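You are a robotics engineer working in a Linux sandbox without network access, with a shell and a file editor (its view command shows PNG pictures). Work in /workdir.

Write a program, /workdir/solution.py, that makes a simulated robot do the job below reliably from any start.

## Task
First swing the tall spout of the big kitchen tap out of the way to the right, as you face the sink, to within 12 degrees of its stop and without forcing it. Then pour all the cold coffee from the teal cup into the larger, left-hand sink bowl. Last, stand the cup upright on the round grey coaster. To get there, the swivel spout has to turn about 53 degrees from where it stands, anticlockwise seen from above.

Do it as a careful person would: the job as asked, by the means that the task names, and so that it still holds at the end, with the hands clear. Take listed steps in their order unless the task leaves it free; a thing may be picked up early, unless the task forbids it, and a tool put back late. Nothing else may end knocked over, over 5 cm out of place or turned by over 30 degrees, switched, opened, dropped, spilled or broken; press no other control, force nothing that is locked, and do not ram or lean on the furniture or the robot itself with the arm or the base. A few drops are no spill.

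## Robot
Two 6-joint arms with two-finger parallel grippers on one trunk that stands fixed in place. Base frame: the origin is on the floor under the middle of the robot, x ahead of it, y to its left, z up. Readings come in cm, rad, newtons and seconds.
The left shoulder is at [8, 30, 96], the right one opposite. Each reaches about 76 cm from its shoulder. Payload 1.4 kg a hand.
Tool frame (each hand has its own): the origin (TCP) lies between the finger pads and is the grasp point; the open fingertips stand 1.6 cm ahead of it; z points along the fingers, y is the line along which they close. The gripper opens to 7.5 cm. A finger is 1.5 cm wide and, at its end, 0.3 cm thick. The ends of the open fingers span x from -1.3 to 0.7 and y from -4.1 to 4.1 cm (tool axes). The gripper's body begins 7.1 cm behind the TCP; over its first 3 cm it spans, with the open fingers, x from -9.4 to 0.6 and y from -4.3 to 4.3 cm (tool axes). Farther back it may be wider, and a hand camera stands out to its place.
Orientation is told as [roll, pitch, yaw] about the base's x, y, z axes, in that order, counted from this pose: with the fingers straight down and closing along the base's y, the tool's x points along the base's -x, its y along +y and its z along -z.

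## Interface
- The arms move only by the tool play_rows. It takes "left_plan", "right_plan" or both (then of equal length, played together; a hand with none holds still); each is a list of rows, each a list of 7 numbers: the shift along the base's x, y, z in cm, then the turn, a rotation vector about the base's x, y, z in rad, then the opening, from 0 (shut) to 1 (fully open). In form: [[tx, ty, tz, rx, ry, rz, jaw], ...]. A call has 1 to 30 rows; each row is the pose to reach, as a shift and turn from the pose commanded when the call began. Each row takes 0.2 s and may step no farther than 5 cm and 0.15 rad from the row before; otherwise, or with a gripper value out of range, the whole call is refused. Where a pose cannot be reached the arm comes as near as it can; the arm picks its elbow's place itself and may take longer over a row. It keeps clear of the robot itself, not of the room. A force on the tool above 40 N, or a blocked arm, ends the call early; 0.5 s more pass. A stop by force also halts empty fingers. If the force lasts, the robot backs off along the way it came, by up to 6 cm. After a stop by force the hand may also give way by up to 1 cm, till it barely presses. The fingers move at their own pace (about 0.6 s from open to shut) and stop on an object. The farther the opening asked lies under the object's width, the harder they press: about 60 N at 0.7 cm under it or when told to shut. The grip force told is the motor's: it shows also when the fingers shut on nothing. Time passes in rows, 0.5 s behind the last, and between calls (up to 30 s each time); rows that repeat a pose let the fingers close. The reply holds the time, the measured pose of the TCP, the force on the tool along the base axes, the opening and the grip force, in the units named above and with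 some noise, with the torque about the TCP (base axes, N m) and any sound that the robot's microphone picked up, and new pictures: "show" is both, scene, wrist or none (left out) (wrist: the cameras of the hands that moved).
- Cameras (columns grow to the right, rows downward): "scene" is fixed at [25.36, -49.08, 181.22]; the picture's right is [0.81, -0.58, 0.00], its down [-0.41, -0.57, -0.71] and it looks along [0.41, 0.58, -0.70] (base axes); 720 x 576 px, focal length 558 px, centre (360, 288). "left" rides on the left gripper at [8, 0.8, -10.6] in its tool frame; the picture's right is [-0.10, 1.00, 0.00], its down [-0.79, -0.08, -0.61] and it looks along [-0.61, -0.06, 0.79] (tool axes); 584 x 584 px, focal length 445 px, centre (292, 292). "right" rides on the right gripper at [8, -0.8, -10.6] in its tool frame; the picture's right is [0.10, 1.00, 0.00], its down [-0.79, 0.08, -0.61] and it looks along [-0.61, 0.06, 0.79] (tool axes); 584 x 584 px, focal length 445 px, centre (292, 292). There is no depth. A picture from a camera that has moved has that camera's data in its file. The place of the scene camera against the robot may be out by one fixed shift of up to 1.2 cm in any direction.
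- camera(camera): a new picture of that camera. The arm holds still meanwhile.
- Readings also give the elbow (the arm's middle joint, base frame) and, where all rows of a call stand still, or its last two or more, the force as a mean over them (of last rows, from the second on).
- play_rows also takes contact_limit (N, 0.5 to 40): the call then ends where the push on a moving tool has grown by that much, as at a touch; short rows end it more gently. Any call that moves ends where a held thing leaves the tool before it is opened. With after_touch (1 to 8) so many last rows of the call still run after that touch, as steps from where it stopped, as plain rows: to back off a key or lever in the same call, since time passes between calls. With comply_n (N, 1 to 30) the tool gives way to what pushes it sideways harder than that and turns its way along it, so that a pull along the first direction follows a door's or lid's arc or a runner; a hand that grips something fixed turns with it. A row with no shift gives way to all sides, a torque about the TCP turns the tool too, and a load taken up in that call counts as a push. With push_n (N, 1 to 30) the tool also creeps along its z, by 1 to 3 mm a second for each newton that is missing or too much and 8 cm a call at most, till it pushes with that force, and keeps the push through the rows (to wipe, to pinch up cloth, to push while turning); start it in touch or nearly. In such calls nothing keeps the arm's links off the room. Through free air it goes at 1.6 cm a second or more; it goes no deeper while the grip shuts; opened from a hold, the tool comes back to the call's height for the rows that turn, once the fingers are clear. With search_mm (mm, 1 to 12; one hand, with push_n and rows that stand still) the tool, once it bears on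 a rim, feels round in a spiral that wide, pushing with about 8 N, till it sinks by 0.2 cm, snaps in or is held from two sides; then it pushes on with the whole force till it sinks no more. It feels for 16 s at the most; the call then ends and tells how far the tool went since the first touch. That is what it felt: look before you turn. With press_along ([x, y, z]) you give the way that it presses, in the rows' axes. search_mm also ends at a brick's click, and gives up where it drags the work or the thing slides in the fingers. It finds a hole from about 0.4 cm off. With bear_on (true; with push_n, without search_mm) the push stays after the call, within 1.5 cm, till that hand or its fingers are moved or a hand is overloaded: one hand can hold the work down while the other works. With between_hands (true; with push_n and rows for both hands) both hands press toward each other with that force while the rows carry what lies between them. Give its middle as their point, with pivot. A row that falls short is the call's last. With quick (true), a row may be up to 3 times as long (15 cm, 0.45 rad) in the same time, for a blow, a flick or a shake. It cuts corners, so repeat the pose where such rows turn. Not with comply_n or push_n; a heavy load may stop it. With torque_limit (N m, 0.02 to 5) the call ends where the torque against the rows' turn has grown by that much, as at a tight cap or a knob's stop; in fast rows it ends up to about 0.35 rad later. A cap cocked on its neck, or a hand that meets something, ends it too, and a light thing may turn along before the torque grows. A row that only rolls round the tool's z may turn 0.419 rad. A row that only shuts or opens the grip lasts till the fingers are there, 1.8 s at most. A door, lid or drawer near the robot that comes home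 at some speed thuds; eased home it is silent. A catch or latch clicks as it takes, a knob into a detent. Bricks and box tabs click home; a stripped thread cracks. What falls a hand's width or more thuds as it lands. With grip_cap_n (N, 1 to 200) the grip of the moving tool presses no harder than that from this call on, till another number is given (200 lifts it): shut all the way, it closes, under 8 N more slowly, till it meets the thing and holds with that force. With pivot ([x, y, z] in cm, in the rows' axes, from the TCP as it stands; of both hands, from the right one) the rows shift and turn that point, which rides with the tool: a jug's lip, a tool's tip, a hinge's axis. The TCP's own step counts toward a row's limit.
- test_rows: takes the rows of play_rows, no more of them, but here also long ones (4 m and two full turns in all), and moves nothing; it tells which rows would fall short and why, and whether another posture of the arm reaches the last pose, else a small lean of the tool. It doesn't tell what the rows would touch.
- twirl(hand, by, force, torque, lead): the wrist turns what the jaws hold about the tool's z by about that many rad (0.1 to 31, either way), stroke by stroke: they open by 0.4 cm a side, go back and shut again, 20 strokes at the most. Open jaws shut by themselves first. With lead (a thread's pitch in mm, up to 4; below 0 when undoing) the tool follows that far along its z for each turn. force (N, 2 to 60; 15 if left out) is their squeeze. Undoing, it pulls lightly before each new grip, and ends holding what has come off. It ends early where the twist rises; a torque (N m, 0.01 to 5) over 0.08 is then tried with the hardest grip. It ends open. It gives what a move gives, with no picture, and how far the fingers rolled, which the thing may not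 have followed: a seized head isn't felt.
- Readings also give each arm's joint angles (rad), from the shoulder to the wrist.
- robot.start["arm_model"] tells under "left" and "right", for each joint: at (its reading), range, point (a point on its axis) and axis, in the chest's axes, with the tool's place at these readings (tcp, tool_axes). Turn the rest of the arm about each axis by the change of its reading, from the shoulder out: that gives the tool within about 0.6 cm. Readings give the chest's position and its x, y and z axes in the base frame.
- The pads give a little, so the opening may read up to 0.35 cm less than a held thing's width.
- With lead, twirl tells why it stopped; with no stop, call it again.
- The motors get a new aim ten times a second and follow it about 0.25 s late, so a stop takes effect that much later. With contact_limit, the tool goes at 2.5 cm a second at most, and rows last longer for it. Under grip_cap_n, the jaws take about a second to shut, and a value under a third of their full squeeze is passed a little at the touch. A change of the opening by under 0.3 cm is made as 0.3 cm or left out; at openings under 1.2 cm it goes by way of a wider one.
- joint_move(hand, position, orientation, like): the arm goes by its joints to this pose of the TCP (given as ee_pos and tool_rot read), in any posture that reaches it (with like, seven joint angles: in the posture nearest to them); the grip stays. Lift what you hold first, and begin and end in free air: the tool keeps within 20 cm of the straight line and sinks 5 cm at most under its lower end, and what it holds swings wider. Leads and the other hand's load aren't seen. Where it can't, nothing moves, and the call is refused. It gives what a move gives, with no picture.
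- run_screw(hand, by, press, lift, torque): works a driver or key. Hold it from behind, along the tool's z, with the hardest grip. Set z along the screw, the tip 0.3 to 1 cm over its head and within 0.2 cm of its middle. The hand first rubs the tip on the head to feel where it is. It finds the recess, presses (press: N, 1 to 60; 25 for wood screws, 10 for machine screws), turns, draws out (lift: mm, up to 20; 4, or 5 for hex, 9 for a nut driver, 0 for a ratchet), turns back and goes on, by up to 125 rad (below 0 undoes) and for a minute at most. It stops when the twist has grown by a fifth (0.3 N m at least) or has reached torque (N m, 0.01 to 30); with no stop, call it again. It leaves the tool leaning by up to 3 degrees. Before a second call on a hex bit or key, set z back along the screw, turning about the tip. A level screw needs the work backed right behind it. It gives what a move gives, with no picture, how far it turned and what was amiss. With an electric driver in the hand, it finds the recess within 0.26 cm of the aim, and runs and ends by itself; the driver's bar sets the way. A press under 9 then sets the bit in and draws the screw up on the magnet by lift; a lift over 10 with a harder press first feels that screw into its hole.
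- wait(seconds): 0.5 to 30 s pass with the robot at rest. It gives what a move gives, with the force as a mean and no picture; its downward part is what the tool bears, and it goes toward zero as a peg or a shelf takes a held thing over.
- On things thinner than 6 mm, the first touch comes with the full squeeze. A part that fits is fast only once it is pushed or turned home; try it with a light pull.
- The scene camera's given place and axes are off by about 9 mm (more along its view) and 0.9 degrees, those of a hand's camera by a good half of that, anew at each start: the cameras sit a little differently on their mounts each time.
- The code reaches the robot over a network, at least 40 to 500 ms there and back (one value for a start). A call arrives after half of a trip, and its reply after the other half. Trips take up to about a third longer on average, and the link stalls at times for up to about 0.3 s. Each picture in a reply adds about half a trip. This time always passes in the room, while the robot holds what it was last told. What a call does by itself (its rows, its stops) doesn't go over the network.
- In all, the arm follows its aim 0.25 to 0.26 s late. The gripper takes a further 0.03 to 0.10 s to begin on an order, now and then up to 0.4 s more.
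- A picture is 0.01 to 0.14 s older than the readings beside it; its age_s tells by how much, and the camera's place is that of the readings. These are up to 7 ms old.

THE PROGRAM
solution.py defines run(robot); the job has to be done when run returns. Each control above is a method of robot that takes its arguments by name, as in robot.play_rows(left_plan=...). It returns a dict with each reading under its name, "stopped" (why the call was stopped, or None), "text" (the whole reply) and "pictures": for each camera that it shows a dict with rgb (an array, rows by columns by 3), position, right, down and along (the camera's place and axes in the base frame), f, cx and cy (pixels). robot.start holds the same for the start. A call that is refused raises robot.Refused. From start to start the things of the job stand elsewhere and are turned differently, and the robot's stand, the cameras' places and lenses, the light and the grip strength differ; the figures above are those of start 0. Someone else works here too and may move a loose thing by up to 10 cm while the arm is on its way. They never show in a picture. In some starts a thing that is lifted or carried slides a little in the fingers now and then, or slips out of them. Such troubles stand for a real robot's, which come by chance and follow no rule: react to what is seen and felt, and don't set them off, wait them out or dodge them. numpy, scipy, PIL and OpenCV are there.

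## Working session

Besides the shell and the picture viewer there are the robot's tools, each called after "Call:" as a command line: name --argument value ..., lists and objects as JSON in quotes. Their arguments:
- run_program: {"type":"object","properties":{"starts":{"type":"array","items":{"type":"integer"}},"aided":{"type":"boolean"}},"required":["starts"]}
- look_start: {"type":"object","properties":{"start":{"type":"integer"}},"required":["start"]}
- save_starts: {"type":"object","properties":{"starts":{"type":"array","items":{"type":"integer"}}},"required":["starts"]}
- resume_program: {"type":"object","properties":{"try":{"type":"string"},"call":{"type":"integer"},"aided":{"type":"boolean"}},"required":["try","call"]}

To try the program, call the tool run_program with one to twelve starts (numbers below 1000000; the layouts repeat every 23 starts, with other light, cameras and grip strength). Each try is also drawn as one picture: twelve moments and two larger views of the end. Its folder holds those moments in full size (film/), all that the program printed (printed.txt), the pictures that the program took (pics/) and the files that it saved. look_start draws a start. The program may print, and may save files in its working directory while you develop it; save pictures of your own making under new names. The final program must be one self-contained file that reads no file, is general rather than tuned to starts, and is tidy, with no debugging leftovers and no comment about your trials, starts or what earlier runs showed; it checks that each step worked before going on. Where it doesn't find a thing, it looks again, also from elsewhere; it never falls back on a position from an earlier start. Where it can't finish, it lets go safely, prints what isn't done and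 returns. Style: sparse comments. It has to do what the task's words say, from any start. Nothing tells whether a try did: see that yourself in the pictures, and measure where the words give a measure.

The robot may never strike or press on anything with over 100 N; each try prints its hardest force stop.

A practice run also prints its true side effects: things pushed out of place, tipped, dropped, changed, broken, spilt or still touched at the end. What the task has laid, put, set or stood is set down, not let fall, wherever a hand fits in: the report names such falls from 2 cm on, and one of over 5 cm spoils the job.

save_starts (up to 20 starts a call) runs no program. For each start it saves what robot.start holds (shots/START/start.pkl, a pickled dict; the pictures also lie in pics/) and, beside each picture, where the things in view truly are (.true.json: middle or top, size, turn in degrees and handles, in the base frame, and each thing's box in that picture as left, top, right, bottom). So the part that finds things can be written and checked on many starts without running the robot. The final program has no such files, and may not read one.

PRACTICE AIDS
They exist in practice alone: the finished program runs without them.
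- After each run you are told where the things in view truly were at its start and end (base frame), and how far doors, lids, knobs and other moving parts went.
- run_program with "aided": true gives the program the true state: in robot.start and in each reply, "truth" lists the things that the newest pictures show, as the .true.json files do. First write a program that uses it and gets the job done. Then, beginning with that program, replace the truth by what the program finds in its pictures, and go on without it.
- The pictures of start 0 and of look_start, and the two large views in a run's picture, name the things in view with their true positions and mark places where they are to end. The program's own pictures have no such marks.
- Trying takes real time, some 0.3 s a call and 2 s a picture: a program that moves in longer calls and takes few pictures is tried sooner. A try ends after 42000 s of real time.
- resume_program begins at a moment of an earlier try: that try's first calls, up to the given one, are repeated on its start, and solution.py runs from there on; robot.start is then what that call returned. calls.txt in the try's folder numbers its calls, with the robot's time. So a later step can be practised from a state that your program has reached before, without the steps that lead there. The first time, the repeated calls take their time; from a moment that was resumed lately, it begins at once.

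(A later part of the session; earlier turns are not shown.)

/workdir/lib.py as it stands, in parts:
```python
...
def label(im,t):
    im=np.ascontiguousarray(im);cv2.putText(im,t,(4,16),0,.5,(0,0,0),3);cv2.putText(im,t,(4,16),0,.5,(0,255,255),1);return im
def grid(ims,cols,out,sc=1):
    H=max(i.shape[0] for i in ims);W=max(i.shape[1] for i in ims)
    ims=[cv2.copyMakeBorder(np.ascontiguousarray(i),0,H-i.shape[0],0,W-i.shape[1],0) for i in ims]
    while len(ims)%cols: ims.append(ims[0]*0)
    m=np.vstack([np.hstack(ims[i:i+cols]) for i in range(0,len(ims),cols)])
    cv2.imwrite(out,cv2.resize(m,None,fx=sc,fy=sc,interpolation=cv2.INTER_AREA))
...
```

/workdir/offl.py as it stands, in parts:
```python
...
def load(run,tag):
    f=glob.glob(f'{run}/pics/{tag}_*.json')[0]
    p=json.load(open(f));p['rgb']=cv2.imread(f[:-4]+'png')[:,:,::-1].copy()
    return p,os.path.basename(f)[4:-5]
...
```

```bash
cd /workdir && ls runs/018_start81/pics | grep png && cat raw.py
```

```text
000_left.png
000_right.png
000_scene.png
004_right.png
006_left.png
007_scene.png
010_right.png
012_right.png
025_right.png
028_scene.png
030_left.png
031_scene.png
032_scene.png
034_left.png
037_left.png
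040_left.png
043_left.png
046_left.png
053_left.png
058_left.png
062_scene.png
063_left.png
066_left.png
073_left.png
from lib import *
# raw.py cols scale run files...
ims=[]
for f in sys.argv[4:]:
    p=glob.glob(sys.argv[3]+'/pics/'+f+'_*.png')[0]
    im=cv2.imread(p)
    ims.append(label(im if 'scene' in p else im[::-1,::-1],os.path.basename(p)))
grid(ims,int(sys.argv[1]),'v/a.png',float(sys.argv[2]))
```

```bash
cd /workdir && cat > pourpics.py <<'EOF'
from lib import *
import json
ims=[]
for run in sorted(glob.glob(sys.argv[1]), key=lambda r:int(r.split('start')[1])):
    fs=sorted(glob.glob(run+'/pics/*_left.json'))
    # the picture with the most rolled camera
    roll=[abs(json.load(open(f))['right'][2]) for f in fs]
    i=int(np.argmax(roll))
    for j in (i-1,i,len(fs)-1):
        p=fs[j].replace('.json','.png')
        ims.append(label(cv2.imread(p)[::-1,::-1].copy(),run.split('_')[-1]+' '+os.path.basename(p)[:3]))
grid(ims,6,'v/a.png',0.42)
EOF
cat runs/018_start81/pics/058_left.json | head -c 600; python pourpics.py 'runs/018_*'
```

```text
{"position": [49.97, -5.26, 106.47], "right": [0.0381, -0.2943, -0.955], "down": [-0.1625, 0.9411, -0.2965], "along": [0.986, 0.1665, -0.0119], "f": 444.9, "cx": 292.0, "cy": 292.0, "age_s": 0.036}
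```

View /workdir/v/a.png

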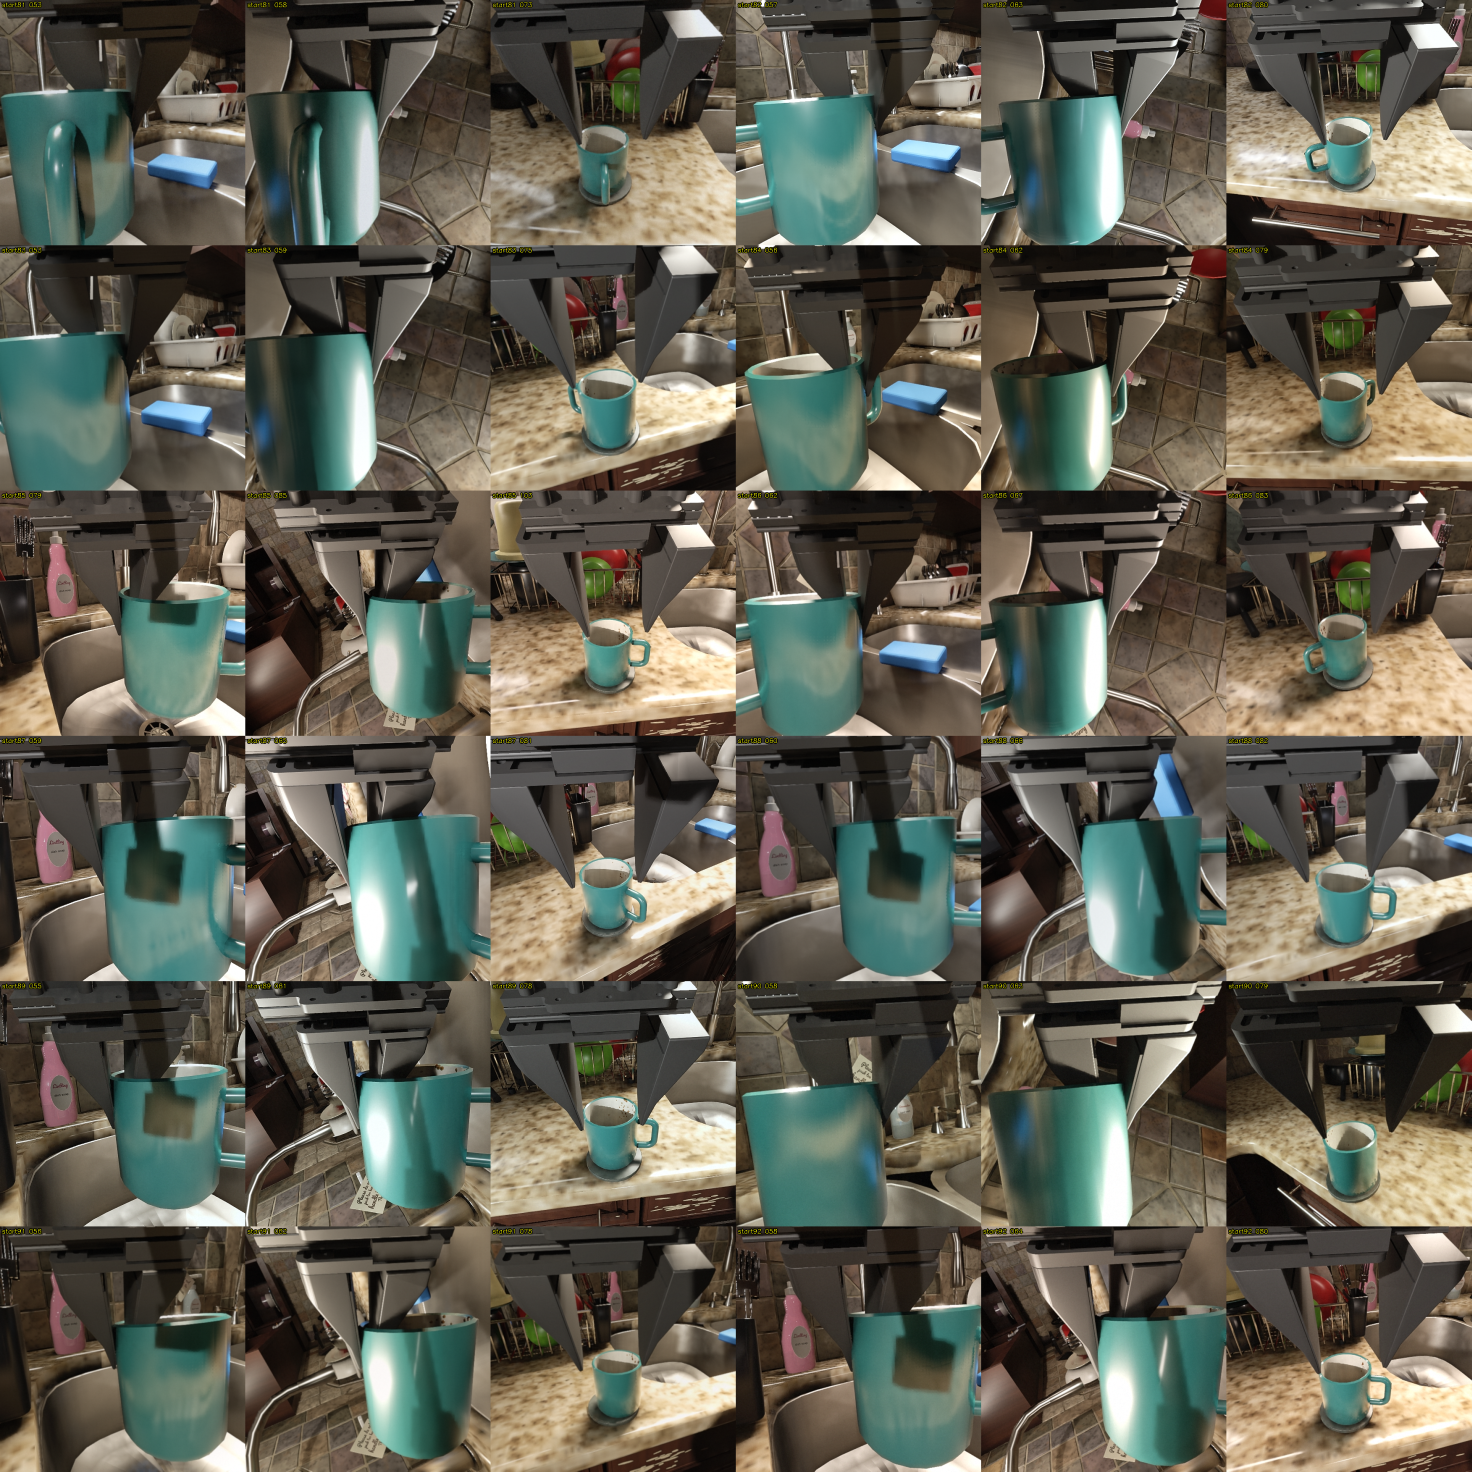

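```bash
cd /workdir && cat > inside.py <<'EOF'
from lib import *
import json,re
ims=[]
def crop(p,pt):
    c=json.load(open(p.replace('.png','.json')))
    d=np.array(pt)-c['position']
    z=d@c['along']; u=c['cx']+c['f']*(d@c['right'])/z; v=c['cy']+c['f']*(d@c['down'])/z
    im=cv2.copyMakeBorder(cv2.imread(p),200,200,200,200,cv2.BORDER_CONSTANT)
    r=int(c['f']*8/z); u=int(u)+200; v=int(v)+200
    im=cv2.resize(im[v-r:v+r,u-r:u+r],(400,400),interpolation=cv2.INTER_CUBIC)
    return im if 'scene' in p else im[::-1,::-1].copy()
for run,first,last,p0,p1 in [('018_start81','034_left','073_left',[58.2,23,99],[45.4,36.3,99]),('018_start89',None,None,[54.8,26.9,99],[39.4,29.2,99])]:
    fs=sorted(glob.glob('runs/'+run+'/pics/*_left.png'))
    sc=sorted(glob.glob('runs/'+run+'/pics/*_scene.png'))
    ims+= [crop(fs[3],p0),crop(fs[-1],p1),crop(sc[0],p0)]
    f=sorted(glob.glob('runs/'+run+'/film/*.png'))[-1]
    c=json.load(open(sc[0].replace('.png','.json')))
    import shutil; shutil.copy(f,'v/end_scene.png'); json.dump(c,open('v/end_scene.json','w'))
    print(cv2.imread(f).shape)
    ims.append(crop('v/end_scene.png',p1))
grid(ims,4,'v/a.png',0.9)
EOF
python inside.py
```

```text
(400, 640, 3)
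(400, 640, 3)
```

View /workdir/v/a.png

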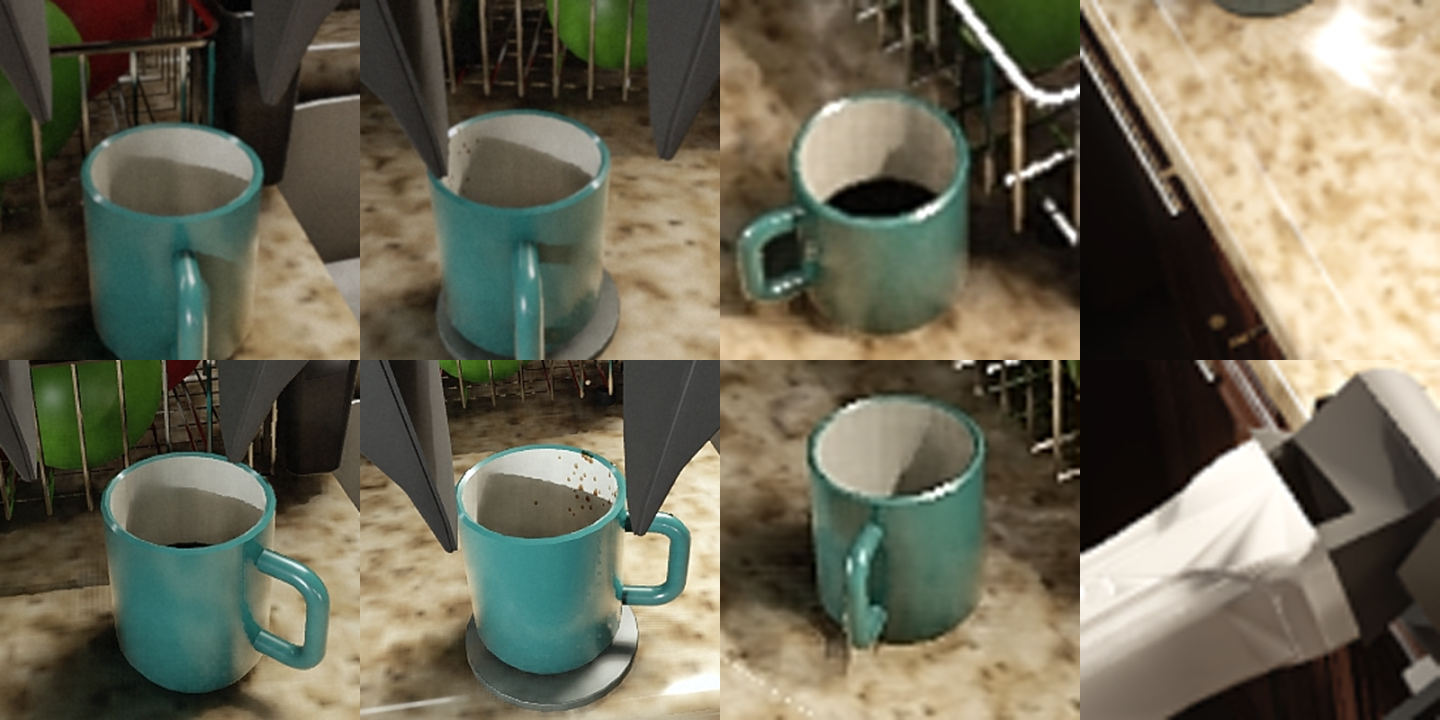

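```bash
cd /workdir && python - <<'EOF'
from lib import *
ims=[]
for r in ('018_start81','018_start90'):
    fs=sorted(glob.glob('runs/'+r+'/film/*.png'))
    for f in (fs[0],fs[-1]):
        im=cv2.imread(f); hsv=cv2.cvtColor(im,cv2.COLOR_BGR2HSV)
        m=((hsv[...,0]>75)&(hsv[...,0]<95)&(hsv[...,1]>80)&(hsv[...,2]>60)).astype('uint8')
        n,l,s,c=cv2.connectedComponentsWithStats(m); k=1+np.argmax(s[1:,4]); u,v=c[k].astype(int)
        ims.append(cv2.resize(im[v-40:v+30,u-35:u+35],(350,350),interpolation=cv2.INTER_CUBIC))
grid(ims,4,'v/a.png',1)
EOF
```

```text
(no output)
```

View /workdir/v/a.png

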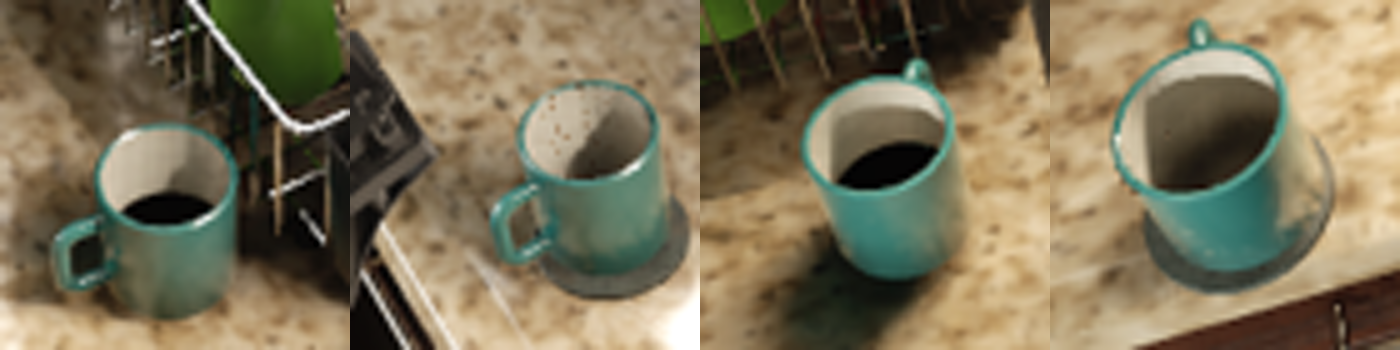

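```bash
cd /workdir && cat > cen.py <<'EOF'
import sys,numpy as np
for line in sys.stdin:
    s,x,y,a,cx,cy=map(float,line.split())
    a=np.radians(a); print(int(s), round(float(np.hypot(x-1.8*np.cos(a)-cx,y-1.8*np.sin(a)-cy)),2))
EOF
python cen.py <<'EOF'
81 43.7 36.3 -170 45.4 36.3
82 43.2 41.4 118 44.0 39.9
83 38.7 25.0 49 38.1 23.7
84 47.2 34.1 -53 46.6 35.0
85 46.0 28.4 -101 46.5 29.6
86 50.5 36.5 123 51.1 34.8
87 39.9 15.6 -155 41.5 16.4
88 36.6 19.0 -117 38.1 20.6
89 39.6 27.7 -102 39.4 29.2
90 34.5 59.4 2 33.1 59.8
91 42.0 19.2 -53 41.3 21.3
92 46.4 23.6 -112 47.3 25.2
EOF
```

```text
81 0.32
82 0.1
83 0.58
84 0.72
85 0.59
86 0.43
87 0.05
88 0.68
89 0.63
90 0.61
91 0.77
92 0.24
```

Call:
run_program --starts '[10]' --aided false

```text
start 10: the simulator could not run this start; take another
```

Call:
run_program --starts '[93,94,95,96,97,98,99,100,101,103,114,126]' --aided false

```text
start 93: the program ran to its end; ended at 130 s after 62 calls; force stops 0; side effects: none; picture: runs/020_start93/film.png
truly, at the start (base frame, cm): swivel spout middle [79.0, -13.7, 113.7], turned to -35.0 degrees (shut -49.0, open 21.0); teal coffee cup middle [51.7, 27.9, 95.8], turned -110.0 degrees; sink middle [59.3, -6.6, 77.5], turned -90.0 degrees; slate coaster middle [40.0, 20.4, 91.8], turned 178.0 degrees; blue sponge middle [55.0, -28.7, 88.9]; sink stopper middle [51.0, 2.0, 69.4], turned -90.0 degrees; cutlery drawer middle [54.6, 42.3, 77.7], slid to 0.0 (shut 0.0, open 44.5); tap lever middle [86.5, -27.1, 100.5], turned to 0.0 degrees (shut 0.0, open 48.0); fork middle [63.8, 14.8, 102.6], turned -90.0 degrees; note card middle [84.6, -26.4, 106.6], turned -82.0 degrees; fork middle [65.3, 14.9, 102.5], turned -90.0 degrees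; black crock middle [66.8, 48.8, 98.8], turned -90.0 degrees; green bowl middle [65.1, 32.1, 99.6], turned -91.0 degrees; fork middle [62.3, 17.7, 102.4], turned 90.0 degrees; counter soap pump middle [84.8, -44.5, 97.3], slid to -0.0 (shut 0.0, open 1.3)
truly, at the end (base frame, cm): swivel spout middle [80.9, -20.9, 113.7], turned to 16.4 degrees (shut -49.0, open 21.0); teal coffee cup middle [39.4, 18.8, 96.4], turned -122.0 degrees; sink middle [59.3, -6.6, 77.5], turned -90.0 degrees; slate coaster middle [40.0, 20.4, 91.8], turned 178.0 degrees; blue sponge middle [55.0, -28.7, 88.9]; fork middle [62.3, 17.7, 102.4], turned 90.0 degrees; green bowl middle [65.1, 32.1, 99.6], turned -91.0 degrees; fork middle [63.8, 14.8, 102.6], turned -90.0 degrees; red serving spoon middle [66.7, 18.5, 106.4], turned 103.0 degrees; fork middle [65.3, 14.9, 102.5], turned -90.0 degrees; cutlery drawer middle [54.6, 42.3, 77.7], slid to 0.0 (shut 0.0, open 44.5); black crock middle [66.8, 48.8, 98.8], turned -90.0 degrees
truly, parts that move: swivel spout turns from -49 (shut) to 21 (open) degrees: -35 at the start, -35.1 to 16.4 on the way, 16.4 at the end; cutlery drawer slides from 0 (shut) to 445 (open) mm: 0 at the start, 0 to 0 on the way, 0 at the end; tap lever turns from 0 (shut) to 48 (open) degrees: 0 at the start, 0 to 0 on the way, 0 at the end; counter soap pump slides from 0 (shut) to 13 (open) mm: -0 at the start, -0 to -0 on the way, -0 at the end; hand soap pump slides from 0 (shut) to 12 (open) mm: -0 at the start, -0 to -0 on the way, -0 at the end
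The spout has been swung by about 51 degrees.
The cup has been tipped by about 111 degrees over the big bowl.
The cup stands on the coaster.

start 94: the program ran to its end; ended at 128 s after 61 calls; force stops 0; side effects: none; picture: runs/020_start94/film.png
truly, at the start (base frame, cm): swivel spout middle [79.0, -18.7, 113.7], turned to -35.0 degrees (shut -49.0, open 21.0); teal coffee cup middle [52.0, 17.1, 95.8], turned -96.0 degrees; sink middle [59.3, -11.6, 77.5], turned -90.0 degrees; slate coaster middle [39.8, 15.4, 91.8], turned 111.0 degrees; blue sponge middle [55.0, -33.7, 88.9]; sink stopper middle [51.0, -3.0, 69.4], turned -90.0 degrees; fork middle [63.8, 9.8, 102.6], turned -90.0 degrees; fork middle [65.3, 9.9, 102.5], turned -90.0 degrees; fork middle [62.3, 12.7, 102.4], turned 90.0 degrees; cutlery drawer middle [54.6, 37.3, 77.7], slid to 0.0 (shut 0.0, open 44.5); tap lever middle [86.5, -32.1, 100.5], turned to 0.0 degrees (shut 0.0, open 48.0); note card middle [84.6, -31.4, 106.6], turned -82.0 degrees; black crock middle [66.8, 43.8, 98.8], turned -90.0 degrees; red serving spoon middle [66.7, 13.5, 106.4], turned 103.0 degrees
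truly, at the end (base frame, cm): swivel spout middle [81.0, -26.0, 113.7], turned to 17.1 degrees (shut -49.0, open 21.0); teal coffee cup middle [39.7, 13.9, 96.4], turned -85.0 degrees; sink middle [59.3, -11.6, 77.5], turned -90.0 degrees; slate coaster middle [39.8, 15.4, 91.8], turned 111.0 degrees; blue sponge middle [55.0, -33.7, 88.9]; green bowl middle [65.1, 27.1, 99.6], turned -91.0 degrees; fork middle [62.3, 12.7, 102.4], turned 90.0 degrees; fork middle [63.8, 9.8, 102.6], turned -90.0 degrees; red serving spoon middle [66.7, 13.5, 106.4], turned 103.0 degrees; black crock middle [66.8, 43.8, 98.8], turned -90.0 degrees; fork middle [65.3, 9.9, 102.5], turned -90.0 degrees
truly, parts that move: swivel spout turns from -49 (shut) to 21 (open) degrees: -35 at the start, -35 to 17.1 on the way, 17.1 at the end; cutlery drawer slides from 0 (shut) to 445 (open) mm: 0 at the start, 0 to 0 on the way, 0 at the end; tap lever turns from 0 (shut) to 48 (open) degrees: 0 at the start, 0 to 0 on the way, 0 at the end; hand soap pump slides from 0 (shut) to 12 (open) mm: -0 at the start, -0 to -0 on the way, -0 at the end; counter soap pump slides from 0 (shut) to 13 (open) mm: -0 at the start, -0 to -0 on the way, -0 at the end; filter tap lever turns from 0 (shut) to 50 (open) degrees: -0 at the start, -0 to -0 on the way, -0 at the end
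The spout has been swung by about 52 degrees.
The cup has been tipped by about 111 degrees over the big bowl.
The cup stands on the coaster.

start 95: the program ran to its end; ended at 131 s after 64 calls; force stops 0; side effects: none; picture: runs/020_start95/film.png
truly, at the start (base frame, cm): swivel spout middle [89.0, -13.7, 113.7], turned to -35.0 degrees (shut -49.0, open 21.0); teal coffee cup middle [61.1, 21.4, 95.8], turned 64.0 degrees; sink middle [69.3, -6.6, 77.5], turned -90.0 degrees; slate coaster middle [47.7, 34.3, 91.8], turned -64.0 degrees; blue sponge middle [65.0, -28.7, 88.9]; cutlery drawer middle [64.6, 42.3, 77.7], slid to 0.0 (shut 0.0, open 44.5)
truly, at the end (base frame, cm): swivel spout middle [90.9, -20.9, 113.7], turned to 16.2 degrees (shut -49.0, open 21.0); teal coffee cup middle [47.1, 34.7, 96.4], turned 72.0 degrees; sink middle [69.3, -6.6, 77.5], turned -90.0 degrees; slate coaster middle [47.7, 34.3, 91.8], turned -64.0 degrees; blue sponge middle [65.0, -28.7, 88.9]
truly, parts that move: swivel spout turns from -49 (shut) to 21 (open) degrees: -35 at the start, -35.1 to 16.2 on the way, 16.2 at the end; cutlery drawer slides from 0 (shut) to 445 (open) mm: 0 at the start, 0 to 0 on the way, 0 at the end; tap lever turns from 0 (shut) to 48 (open) degrees: 0 at the start, 0 to 0 on the way, 0 at the end; hand soap pump slides from 0 (shut) to 12 (open) mm: -0 at the start, -0 to -0 on the way, -0 at the end; counter soap pump slides from 0 (shut) to 13 (open) mm: -0 at the start, -0 to -0 on the way, -0 at the end
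The spout has been swung by about 51 degrees.
The cup has been tipped by about 109 degrees over the big bowl.
The cup stands on the coaster.

start 96: the program ran to its end; ended at 167 s after 67 calls; force stops 0; side effects: none; picture: runs/020_start96/film.png
truly, at the start (base frame, cm): swivel spout middle [79.0, 11.3, 113.7], turned to -35.0 degrees (shut -49.0, open 21.0); teal coffee cup middle [50.8, 52.4, 95.8], turned -16.0 degrees; sink middle [59.3, 18.4, 77.5], turned -90.0 degrees; slate coaster middle [35.6, 52.0, 91.8], turned 69.0 degrees; blue sponge middle [55.0, -3.7, 88.9]; sink stopper middle [51.0, 27.0, 69.4], turned -90.0 degrees; fork middle [63.8, 39.8, 102.6], turned -90.0 degrees; fork middle [62.3, 42.7, 102.4], turned 90.0 degrees; fork middle [65.3, 39.9, 102.5], turned -90.0 degrees; dessert spoon middle [64.8, -38.4, 100.8], turned 92.0 degrees; dessert spoon middle [66.2, -38.4, 100.8], turned 93.0 degrees; disposer plate middle [56.7, -19.3, 59.4], turned to 0.0 degrees (shut 0.0, open 360.0); red serving spoon middle [66.7, 43.5, 106.4], turned 103.0 degrees; pink rag middle [43.9, -49.1, 92.2], its own corners [[47.6, -37.6, 92.0], [56.3, -46.9, 91.8], [44.2, -62.6, 91.9], [30.7, -48.0, 91.9]], 86% lying open; dessert spoon middle [67.7, -38.4, 100.8], turned 93.0 degrees; dessert spoon middle [69.1, -38.4, 100.8], turned 94.0 degrees
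truly, at the end (base frame, cm): swivel spout middle [81.1, 3.9, 113.7], turned to 17.8 degrees (shut -49.0, open 21.0); teal coffee cup middle [37.2, 52.7, 96.4], turned 8.0 degrees; sink middle [59.3, 18.4, 77.5], turned -90.0 degrees; slate coaster middle [35.6, 52.0, 91.8], turned 69.0 degrees; pink rag middle [43.9, -49.1, 92.2], its own corners [[47.6, -37.6, 92.0], [56.3, -46.9, 91.8], [44.2, -62.6, 91.9], [30.7, -48.0, 91.9]], 86% lying open; fork middle [62.3, 42.7, 102.4], turned 90.0 degrees; fork middle [63.8, 39.8, 102.6], turned -90.0 degrees; dessert spoon middle [64.8, -38.4, 100.8], turned 92.0 degrees; fork middle [65.3, 39.9, 102.5], turned -90.0 degrees; dessert spoon middle [66.2, -38.4, 100.8], turned 93.0 degrees; clean sign magnet middle [30.3, -50.5, 72.5], turned -90.0 degrees; dessert spoon middle [67.7, -38.4, 100.8], turned 93.0 degrees; red serving spoon middle [66.7, 43.5, 106.4], turned 103.0 degrees; blue sponge middle [55.0, -3.7, 88.9]; dessert spoon middle [69.1, -38.4, 100.8], turned 94.0 degrees
truly, parts that move: swivel spout turns from -49 (shut) to 21 (open) degrees: -35 at the start, -35 to 17.8 on the way, 17.8 at the end; disposer plate turns from 0 (shut) to 360 (open) degrees: 0 at the start, 0 to 0 on the way, 0 at the end; cutlery drawer slides from 0 (shut) to 445 (open) mm: 0 at the start, 0 to 0 on the way, 0 at the end; tap lever turns from 0 (shut) to 48 (open) degrees: 0 at the start, 0 to 0 on the way, 0 at the end; hand soap pump slides from 0 (shut) to 12 (open) mm: -0 at the start, -0 to -0 on the way, -0 at the end; counter soap pump slides from 0 (shut) to 13 (open) mm: -0 at the start, -0 to -0 on the way, -0 at the end; filter tap lever turns from 0 (shut) to 50 (open) degrees: -0 at the start, -0 to -0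 on the way, -0 at the end
The spout has been swung by about 52 degrees.
The cup has been tipped by about 110 degrees over the big bowl.
The cup stands on the coaster.

start 97: the program ran to its end; ended at 167 s after 84 calls; force stops 0; side effects: none; picture: runs/020_start97/film.png
truly, at the start (base frame, cm): swivel spout middle [84.0, -13.7, 113.7], turned to -35.0 degrees (shut -49.0, open 21.0); teal coffee cup middle [57.8, 19.7, 95.8], turned -85.0 degrees; sink middle [64.3, -6.6, 77.5], turned -90.0 degrees; slate coaster middle [41.5, 29.8, 91.8], turned -115.0 degrees; blue sponge middle [60.0, -28.7, 88.9]; sink stopper middle [56.0, 2.0, 69.4], turned -90.0 degrees; disposer plate middle [61.7, -44.3, 59.4], turned to 0.0 degrees (shut 0.0, open 360.0); fork middle [68.8, 14.8, 102.6], turned -90.0 degrees; fork middle [70.3, 14.9, 102.5], turned -90.0 degrees; cutlery drawer middle [59.6, 42.3, 77.7], slid to 0.0 (shut 0.0, open 44.5)
truly, at the end (base frame, cm): swivel spout middle [86.1, -21.1, 113.7], turned to 17.8 degrees (shut -49.0, open 21.0); teal coffee cup middle [42.5, 29.4, 96.4], turned -39.0 degrees; sink middle [64.3, -6.6, 77.5], turned -90.0 degrees; slate coaster middle [41.5, 29.8, 91.8], turned -115.0 degrees; blue sponge middle [60.0, -28.7, 88.9]; fork middle [67.3, 17.7, 102.4], turned 90.0 degrees; green bowl middle [70.1, 32.1, 99.6], turned -91.0 degrees; fork middle [68.8, 14.8, 102.6], turned -90.0 degrees; cutlery drawer middle [59.6, 42.3, 77.7], slid to 0.0 (shut 0.0, open 44.5)
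truly, parts that move: swivel spout turns from -49 (shut) to 21 (open) degrees: -35 at the start, -35 to 17.8 on the way, 17.8 at the end; disposer plate turns from 0 (shut) to 360 (open) degrees: 0 at the start, 0 to 0 on the way, 0 at the end; cutlery drawer slides from 0 (shut) to 445 (open) mm: 0 at the start, 0 to 0 on the way, 0 at the end; tap lever turns from 0 (shut) to 48 (open) degrees: 0 at the start, 0 to 0 on the way, 0 at the end; hand soap pump slides from 0 (shut) to 12 (open) mm: -0 at the start, -0 to -0 on the way, -0 at the end; counter soap pump slides from 0 (shut) to 13 (open) mm: -0 at the start, -0 to -0 on the way, -0 at the end
The spout has been swung by about 52 degrees.
Taking the cup anew: the cup has slid in the fingers
The cup has been tipped by about 108 degrees over the big bowl.
The cup stands on the coaster.

start 98: the program ran to its end; ended at 163 s after 62 calls; force stops 0; side effects: none; picture: runs/020_start98/film.png
truly, at the start (base frame, cm): swivel spout middle [84.0, -13.7, 113.7], turned to -35.0 degrees (shut -49.0, open 21.0); teal coffee cup middle [56.8, 23.5, 95.8], turned -97.0 degrees; sink middle [64.3, -6.6, 77.5], turned -90.0 degrees; slate coaster middle [38.5, 28.2, 91.8], turned 112.0 degrees; blue sponge middle [60.0, -28.7, 88.9]; sink stopper middle [56.0, 2.0, 69.4], turned -90.0 degrees; fork middle [68.8, 14.8, 102.6], turned -90.0 degrees; fork middle [70.3, 14.9, 102.5], turned -90.0 degrees; cutlery drawer middle [59.6, 42.3, 77.7], slid to 0.0 (shut 0.0, open 44.5)
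truly, at the end (base frame, cm): swivel spout middle [85.9, -20.9, 113.7], turned to 16.3 degrees (shut -49.0, open 21.0); teal coffee cup middle [38.0, 26.7, 96.4], turned -110.0 degrees; sink middle [64.3, -6.6, 77.5], turned -90.0 degrees; slate coaster middle [38.5, 28.2, 91.8], turned 112.0 degrees; blue sponge middle [60.0, -28.7, 88.9]; fork middle [67.3, 17.7, 102.4], turned 90.0 degrees; green bowl middle [70.1, 32.1, 99.6], turned -91.0 degrees; fork middle [68.8, 14.8, 102.6], turned -90.0 degrees; cutlery drawer middle [59.6, 42.3, 77.7], slid to 0.0 (shut 0.0, open 44.5)
truly, parts that move: swivel spout turns from -49 (shut) to 21 (open) degrees: -35 at the start, -35.2 to 16.3 on the way, 16.3 at the end; cutlery drawer slides from 0 (shut) to 445 (open) mm: 0 at the start, 0 to 0 on the way, 0 at the end; tap lever turns from 0 (shut) to 48 (open) degrees: 0 at the start, 0 to 0 on the way, 0 at the end; hand soap pump slides from 0 (shut) to 12 (open) mm: -0 at the start, -0 to -0 on the way, -0 at the end; counter soap pump slides from 0 (shut) to 13 (open) mm: -0 at the start, -0 to -0 on the way, -0 at the end
The spout has been swung by about 51 degrees.
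The cup has been tipped by about 111 degrees over the big bowl.
The cup stands on the coaster.

start 99: the program ran to its end; ended at 136 s after 64 calls; force stops 0; side effects: none; picture: runs/020_start99/film.png
truly, at the start (base frame, cm): swivel spout middle [89.0, -18.7, 113.7], turned to -35.0 degrees (shut -49.0, open 21.0); teal coffee cup middle [61.9, 18.2, 95.8], turned 88.0 degrees; sink middle [69.3, -11.6, 77.5], turned -90.0 degrees; slate coaster middle [48.9, 28.3, 91.8], turned -65.0 degrees; blue sponge middle [65.0, -33.7, 88.9]; cutlery drawer middle [64.6, 37.3, 77.7], slid to 0.0 (shut 0.0, open 44.5)
truly, at the end (base frame, cm): swivel spout middle [90.8, -25.8, 113.7], turned to 15.6 degrees (shut -49.0, open 21.0); teal coffee cup middle [48.1, 29.4, 96.4], turned 110.0 degrees; sink middle [69.3, -11.6, 77.5], turned -90.0 degrees; slate coaster middle [48.9, 28.3, 91.8], turned -65.0 degrees; blue sponge middle [65.0, -33.7, 88.9]
truly, parts that move: swivel spout turns from -49 (shut) to 21 (open) degrees: -35 at the start, -35.1 to 15.6 on the way, 15.6 at the end; cutlery drawer slides from 0 (shut) to 445 (open) mm: 0 at the start, 0 to 0 on the way, 0 at the end; tap lever turns from 0 (shut) to 48 (open) degrees: 0 at the start, 0 to 0 on the way, 0 at the end; hand soap pump slides from 0 (shut) to 12 (open) mm: -0 at the start, -0 to -0 on the way, -0 at the end; counter soap pump slides from 0 (shut) to 13 (open) mm: -0 at the start, -0 to -0 on the way, -0 at the end
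The spout has been swung by about 51 degrees.
The cup has been tipped by about 111 degrees over the big bowl.
The cup stands on the coaster.

start 100: the program ran to its end; ended at 138 s after 66 calls; force stops 0; side effects: none; picture: runs/020_start100/film.png
truly, at the start (base frame, cm): swivel spout middle [84.0, -13.7, 113.7], turned to -35.0 degrees (shut -49.0, open 21.0); teal coffee cup middle [55.3, 23.6, 95.8], turned -9.0 degrees; sink middle [64.3, -6.6, 77.5], turned -90.0 degrees; slate coaster middle [46.4, 35.3, 91.8], turned 14.0 degrees; blue sponge middle [60.0, -28.7, 88.9]; sink stopper middle [56.0, 2.0, 69.4], turned -90.0 degrees; disposer plate middle [61.7, -44.3, 59.4], turned to 0.0 degrees (shut 0.0, open 360.0); fork middle [68.8, 14.8, 102.6], turned -90.0 degrees; fork middle [70.3, 14.9, 102.5], turned -90.0 degrees; cutlery drawer middle [59.6, 42.3, 77.7], slid to 0.0 (shut 0.0, open 44.5)
truly, at the end (base frame, cm): swivel spout middle [86.1, -21.1, 113.7], turned to 18.3 degrees (shut -49.0, open 21.0); teal coffee cup middle [46.9, 35.4, 96.4], turned 1.0 degrees; sink middle [64.3, -6.6, 77.5], turned -90.0 degrees; slate coaster middle [46.4, 35.3, 91.8], turned 14.0 degrees; blue sponge middle [60.0, -28.7, 88.9]; fork middle [67.3, 17.7, 102.4], turned 90.0 degrees; green bowl middle [70.1, 32.1, 99.6], turned -91.0 degrees; fork middle [68.8, 14.8, 102.6], turned -90.0 degrees; cutlery drawer middle [59.6, 42.3, 77.7], slid to 0.0 (shut 0.0, open 44.5)
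truly, parts that move: swivel spout turns from -49 (shut) to 21 (open) degrees: -35 at the start, -35 to 18.3 on the way, 18.3 at the end; disposer plate turns from 0 (shut) to 360 (open) degrees: 0 at the start, 0 to 0 on the way, 0 at the end; cutlery drawer slides from 0 (shut) to 445 (open) mm: 0 at the start, 0 to 0 on the way, 0 at the end; tap lever turns from 0 (shut) to 48 (open) degrees: 0 at the start, 0 to 0 on the way, 0 at the end; hand soap pump slides from 0 (shut) to 12 (open) mm: -0 at the start, -0 to -0 on the way, -0 at the end; counter soap pump slides from 0 (shut) to 13 (open) mm: -0 at the start, -0 to -0 on the way, -0 at the end; filter tap lever turns from 0 (shut) to 50 (open) degrees: -0 at the start, -0 to -0 on the way, -0 at the end
The spout has been swung by about 52 degrees.
The cup has been tipped by about 108 degrees over the big bowl.
The cup stands on the coaster.

start 101: the program ran to its end; ended at 128 s after 61 calls; force stops 0; side effects: none; picture: runs/020_start101/film.png
truly, at the start (base frame, cm): swivel spout middle [89.0, -18.7, 113.7], turned to -35.0 degrees (shut -49.0, open 21.0); teal coffee cup middle [59.5, 15.2, 95.8], turned 175.0 degrees; sink middle [69.3, -11.6, 77.5], turned -90.0 degrees; slate coaster middle [49.7, 28.9, 91.8], turned -26.0 degrees; blue sponge middle [65.0, -33.7, 88.9]; cutlery drawer middle [64.6, 37.3, 77.7], slid to 0.0 (shut 0.0, open 44.5)
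truly, at the end (base frame, cm): swivel spout middle [90.7, -25.6, 113.7], turned to 14.0 degrees (shut -49.0, open 21.0); teal coffee cup middle [47.5, 29.1, 96.4], turned -175.0 degrees; sink middle [69.3, -11.6, 77.5], turned -90.0 degrees; slate coaster middle [49.7, 28.9, 91.8], turned -26.0 degrees; blue sponge middle [65.0, -33.7, 88.9]
truly, parts that move: swivel spout turns from -49 (shut) to 21 (open) degrees: -35 at the start, -36 to 14 on the way, 14 at the end; cutlery drawer slides from 0 (shut) to 445 (open) mm: 0 at the start, 0 to 0 on the way, 0 at the end; tap lever turns from 0 (shut) to 48 (open) degrees: 0 at the start, 0 to 0 on the way, 0 at the end; hand soap pump slides from 0 (shut) to 12 (open) mm: -0 at the start, -0 to -0 on the way, -0 at the end; counter soap pump slides from 0 (shut) to 13 (open) mm: -0 at the start, -0 to -0 on the way, -0 at the end; filter tap lever turns from 0 (shut) to 50 (open) degrees: -0 at the start, -0 to -0 on the way, -0 at the end
The spout has been swung by about 49 degrees.
The cup has been tipped by about 111 degrees over the big bowl.
The cup stands on the coaster.

start 103: the program ran to its end; ended at 142 s after 63 calls; force stops 0; side effects: none; picture: runs/020_start103/film.png
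truly, at the start (base frame, cm): swivel spout middle [79.0, 11.3, 113.7], turned to -35.0 degrees (shut -49.0, open 21.0); teal coffee cup middle [49.2, 46.5, 95.8], turned 63.0 degrees; sink middle [59.3, 18.4, 77.5], turned -90.0 degrees; slate coaster middle [33.4, 58.8, 91.8], turned -86.0 degrees; blue sponge middle [55.0, -3.7, 88.9]; sink stopper middle [51.0, 27.0, 69.4], turned -90.0 degrees; fork middle [63.8, 39.8, 102.6], turned -90.0 degrees; fork middle [62.3, 42.7, 102.4], turned 90.0 degrees; fork middle [65.3, 39.9, 102.5], turned -90.0 degrees; dessert spoon middle [64.8, -38.4, 100.8], turned 92.0 degrees; disposer plate middle [56.7, -19.3, 59.4], turned to 0.0 degrees (shut 0.0, open 360.0); dessert spoon middle [66.2, -38.4, 100.8], turned 93.0 degrees; pink rag middle [43.9, -49.1, 92.2], its own corners [[47.6, -37.6, 92.0], [56.3, -46.9, 91.8], [44.2, -62.6, 91.9], [30.7, -48.0, 91.9]], 86% lying open; dessert spoon middle [67.7, -38.4, 100.8], turned 93.0 degrees; red serving spoon middle [66.7, 43.5, 106.4], turned 103.0 degrees; dessert spoon middle [69.1, -38.4, 100.8], turned 94.0 degrees
truly, at the end (base frame, cm): swivel spout middle [81.0, 4.0, 113.7], turned to 17.1 degrees (shut -49.0, open 21.0); teal coffee cup middle [33.3, 60.5, 96.4], turned 81.0 degrees; sink middle [59.3, 18.4, 77.5], turned -90.0 degrees; slate coaster middle [33.4, 58.8, 91.8], turned -86.0 degrees; pink rag middle [43.9, -49.1, 92.2], its own corners [[47.6, -37.6, 92.0], [56.3, -46.9, 91.8], [44.2, -62.6, 91.9], [30.7, -48.0, 91.9]], 86% lying open; fork middle [62.3, 42.7, 102.4], turned 90.0 degrees; fork middle [63.8, 39.8, 102.6], turned -90.0 degrees; dessert spoon middle [64.8, -38.4, 100.8], turned 92.0 degrees; fork middle [65.3, 39.9, 102.5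], turned -90.0 degrees; dessert spoon middle [66.2, -38.4, 100.8], turned 93.0 degrees; clean sign magnet middle [30.3, -50.5, 72.5], turned -90.0 degrees; dessert spoon middle [67.7, -38.4, 100.8], turned 93.0 degrees; red serving spoon middle [66.7, 43.5, 106.4], turned 103.0 degrees; blue sponge middle [55.0, -3.7, 88.9]; dessert spoon middle [69.1, -38.4, 100.8], turned 94.0 degrees
truly, parts that move: swivel spout turns from -49 (shut) to 21 (open) degrees: -35 at the start, -35 to 17.1 on the way, 17.1 at the end; disposer plate turns from 0 (shut) to 360 (open) degrees: 0 at the start, 0 to 0 on the way, 0 at the end; cutlery drawer slides from 0 (shut) to 445 (open) mm: 0 at the start, 0 to 0 on the way, 0 at the end; tap lever turns from 0 (shut) to 48 (open) degrees: 0 at the start, 0 to 0 on the way, 0 at the end; hand soap pump slides from 0 (shut) to 12 (open) mm: -0 at the start, -0 to -0 on the way, -0 at the end; counter soap pump slides from 0 (shut) to 13 (open) mm: -0 at the start, -0 to -0 on the way, -0 at the end; filter tap lever turns from 0 (shut) to 50 (open) degrees: -0 at the start, -0 to -0 on the way, -0 at the end
The spout has been swung by about 52 degrees.
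The cup has been tipped by about 109 degrees over the big bowl.
The cup stands on the coaster.

start 114: the program ran to its end; ended at 174 s after 84 calls; force stops 0; side effects: none; picture: runs/020_start114/film.png
truly, at the start (base frame, cm): swivel spout middle [84.0, -13.7, 113.7], turned to -35.0 degrees (shut -49.0, open 21.0); teal coffee cup middle [56.1, 26.9, 95.8], turned -87.0 degrees; sink middle [64.3, -6.6, 77.5], turned -90.0 degrees; slate coaster middle [41.3, 21.3, 91.8], turned -113.0 degrees; blue sponge middle [60.0, -28.7, 88.9]; sink stopper middle [56.0, 2.0, 69.4], turned -90.0 degrees; fork middle [68.8, 14.8, 102.6], turned -90.0 degrees; fork middle [70.3, 14.9, 102.5], turned -90.0 degrees; cutlery drawer middle [59.6, 42.3, 77.7], slid to 0.0 (shut 0.0, open 44.5)
truly, at the end (base frame, cm): swivel spout middle [85.9, -20.9, 113.7], turned to 16.3 degrees (shut -49.0, open 21.0); teal coffee cup middle [41.6, 19.7, 96.4], turned -61.0 degrees; sink middle [64.3, -6.6, 77.5], turned -90.0 degrees; slate coaster middle [41.1, 21.4, 91.8], turned -114.0 degrees; blue sponge middle [60.0, -28.7, 88.9]; fork middle [67.3, 17.7, 102.4], turned 90.0 degrees; green bowl middle [70.1, 32.1, 99.6], turned -91.0 degrees; fork middle [68.8, 14.8, 102.6], turned -90.0 degrees; cutlery drawer middle [59.6, 42.3, 77.7], slid to 0.0 (shut 0.0, open 44.5)
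truly, parts that move: swivel spout turns from -49 (shut) to 21 (open) degrees: -35 at the start, -35.4 to 16.3 on the way, 16.3 at the end; cutlery drawer slides from 0 (shut) to 445 (open) mm: 0 at the start, 0 to 0 on the way, 0 at the end; tap lever turns from 0 (shut) to 48 (open) degrees: 0 at the start, 0 to 0 on the way, 0 at the end; hand soap pump slides from 0 (shut) to 12 (open) mm: -0 at the start, -0 to -0 on the way, -0 at the end; counter soap pump slides from 0 (shut) to 13 (open) mm: -0 at the start, -0 to -0 on the way, -0 at the end
The spout has been swung by about 51 degrees.
Taking the cup anew: the cup has slid in the fingers
The cup has been tipped by about 107 degrees over the big bowl.
The cup stands on the coaster.

start 126: the program ran to its end; ended at 141 s after 62 calls; force stops 0; side effects: none; picture: runs/020_start126/film.png
truly, at the start (base frame, cm): swivel spout middle [79.0, 11.3, 113.7], turned to -35.0 degrees (shut -49.0, open 21.0); teal coffee cup middle [49.2, 46.5, 95.8], turned 63.0 degrees; sink middle [59.3, 18.4, 77.5], turned -90.0 degrees; slate coaster middle [33.4, 58.8, 91.8], turned -86.0 degrees; blue sponge middle [55.0, -3.7, 88.9]; sink stopper middle [51.0, 27.0, 69.4], turned -90.0 degrees; fork middle [63.8, 39.8, 102.6], turned -90.0 degrees; fork middle [62.3, 42.7, 102.4], turned 90.0 degrees; fork middle [65.3, 39.9, 102.5], turned -90.0 degrees; dessert spoon middle [64.8, -38.4, 100.8], turned 92.0 degrees; disposer plate middle [56.7, -19.3, 59.4], turned to 0.0 degrees (shut 0.0, open 360.0); dessert spoon middle [66.2, -38.4, 100.8], turned 93.0 degrees; pink rag middle [43.9, -49.1, 92.2], its own corners [[47.6, -37.6, 92.0], [56.3, -46.9, 91.8], [44.2, -62.6, 91.9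], [30.7, -48.0, 91.9]], 86% lying open; dessert spoon middle [67.7, -38.4, 100.8], turned 93.0 degrees; red serving spoon middle [66.7, 43.5, 106.4], turned 103.0 degrees; dessert spoon middle [69.1, -38.4, 100.8], turned 94.0 degrees
truly, at the end (base frame, cm): swivel spout middle [80.9, 4.1, 113.7], turned to 16.4 degrees (shut -49.0, open 21.0); teal coffee cup middle [33.8, 60.7, 96.4], turned 75.0 degrees; sink middle [59.3, 18.4, 77.5], turned -90.0 degrees; slate coaster middle [33.4, 58.8, 91.8], turned -86.0 degrees; pink rag middle [43.9, -49.1, 92.2], its own corners [[47.6, -37.6, 92.0], [56.3, -46.9, 91.8], [44.2, -62.6, 91.9], [30.7, -48.0, 91.9]], 86% lying open; fork middle [62.3, 42.7, 102.4], turned 90.0 degrees; fork middle [63.8, 39.8, 102.6], turned -90.0 degrees; dessert spoon middle [64.8, -38.4, 100.8], turned 92.0 degrees; fork middle [65.3, 39.9, 102.5], turned -90.0 degrees; dessert spoon middle [66.2, -38.4, 100.8], turned 93.0 degrees; clean sign magnet middle [30.3, -50.5, 72.5], turned -90.0 degrees; dessert spoon middle [67.7, -38.4, 100.8], turned 93.0 degrees; red serving spoon middle [66.7, 43.5, 106.4], turned 103.0 degrees; blue sponge middle [55.0, -3.7, 88.9]; dessert spoon middle [69.1, -38.4, 100.8], turned 94.0 degrees
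truly, parts that move: swivel spout turns from -49 (shut) to 21 (open) degrees: -35 at the start, -35 to 16.4 on the way, 16.4 at the end; disposer plate turns from 0 (shut) to 360 (open) degrees: 0 at the start, 0 to 0 on the way, 0 at the end; cutlery drawer slides from 0 (shut) to 445 (open) mm: 0 at the start, 0 to 0 on the way, 0 at the end; tap lever turns from 0 (shut) to 48 (open) degrees: 0 at the start, 0 to 0 on the way, 0 at the end; hand soap pump slides from 0 (shut) to 12 (open) mm: -0 at the start, -0 to -0 on the way, -0 at the end; counter soap pump slides from 0 (shut) to 13 (open) mm: -0 at the start, -0 to -0 on the way, -0 at the end; filter tap lever turns from 0 (shut) to 50 (open) degrees: -0 at the start, -0 to -0 on the way, -0 at the end
The spout has been swung by about 51 degrees.
The cup has been tipped by about 110 degrees over the big bowl.
The cup stands on the coaster.
```

```bash
cd /workdir && python cen.py <<'EOF'
93 39.4 18.8 -122 40.0 20.4
94 39.7 13.9 -85 39.8 15.4
95 47.1 34.7 72 47.7 34.3
96 37.2 52.7 8 35.6 52.0
97 42.5 29.4 -39 41.5 29.8
98 38.0 26.7 -110 38.5 28.2
99 48.1 29.4 110 48.9 28.3
100 46.9 35.4 1 46.4 35.3
101 47.5 29.1 -175 49.7 28.9
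103 33.3 60.5 81 33.4 58.8
114 41.6 19.7 -61 41.1 21.4
126 33.8 60.7 75 33.4 58.8
EOF
python pourpics.py 'runs/020_*'
```

```text
93 0.36
94 0.39
95 1.75
96 0.49
97 0.83
98 0.22
99 0.62
100 1.3
101 0.54
103 0.39
114 0.39
126 0.17
```

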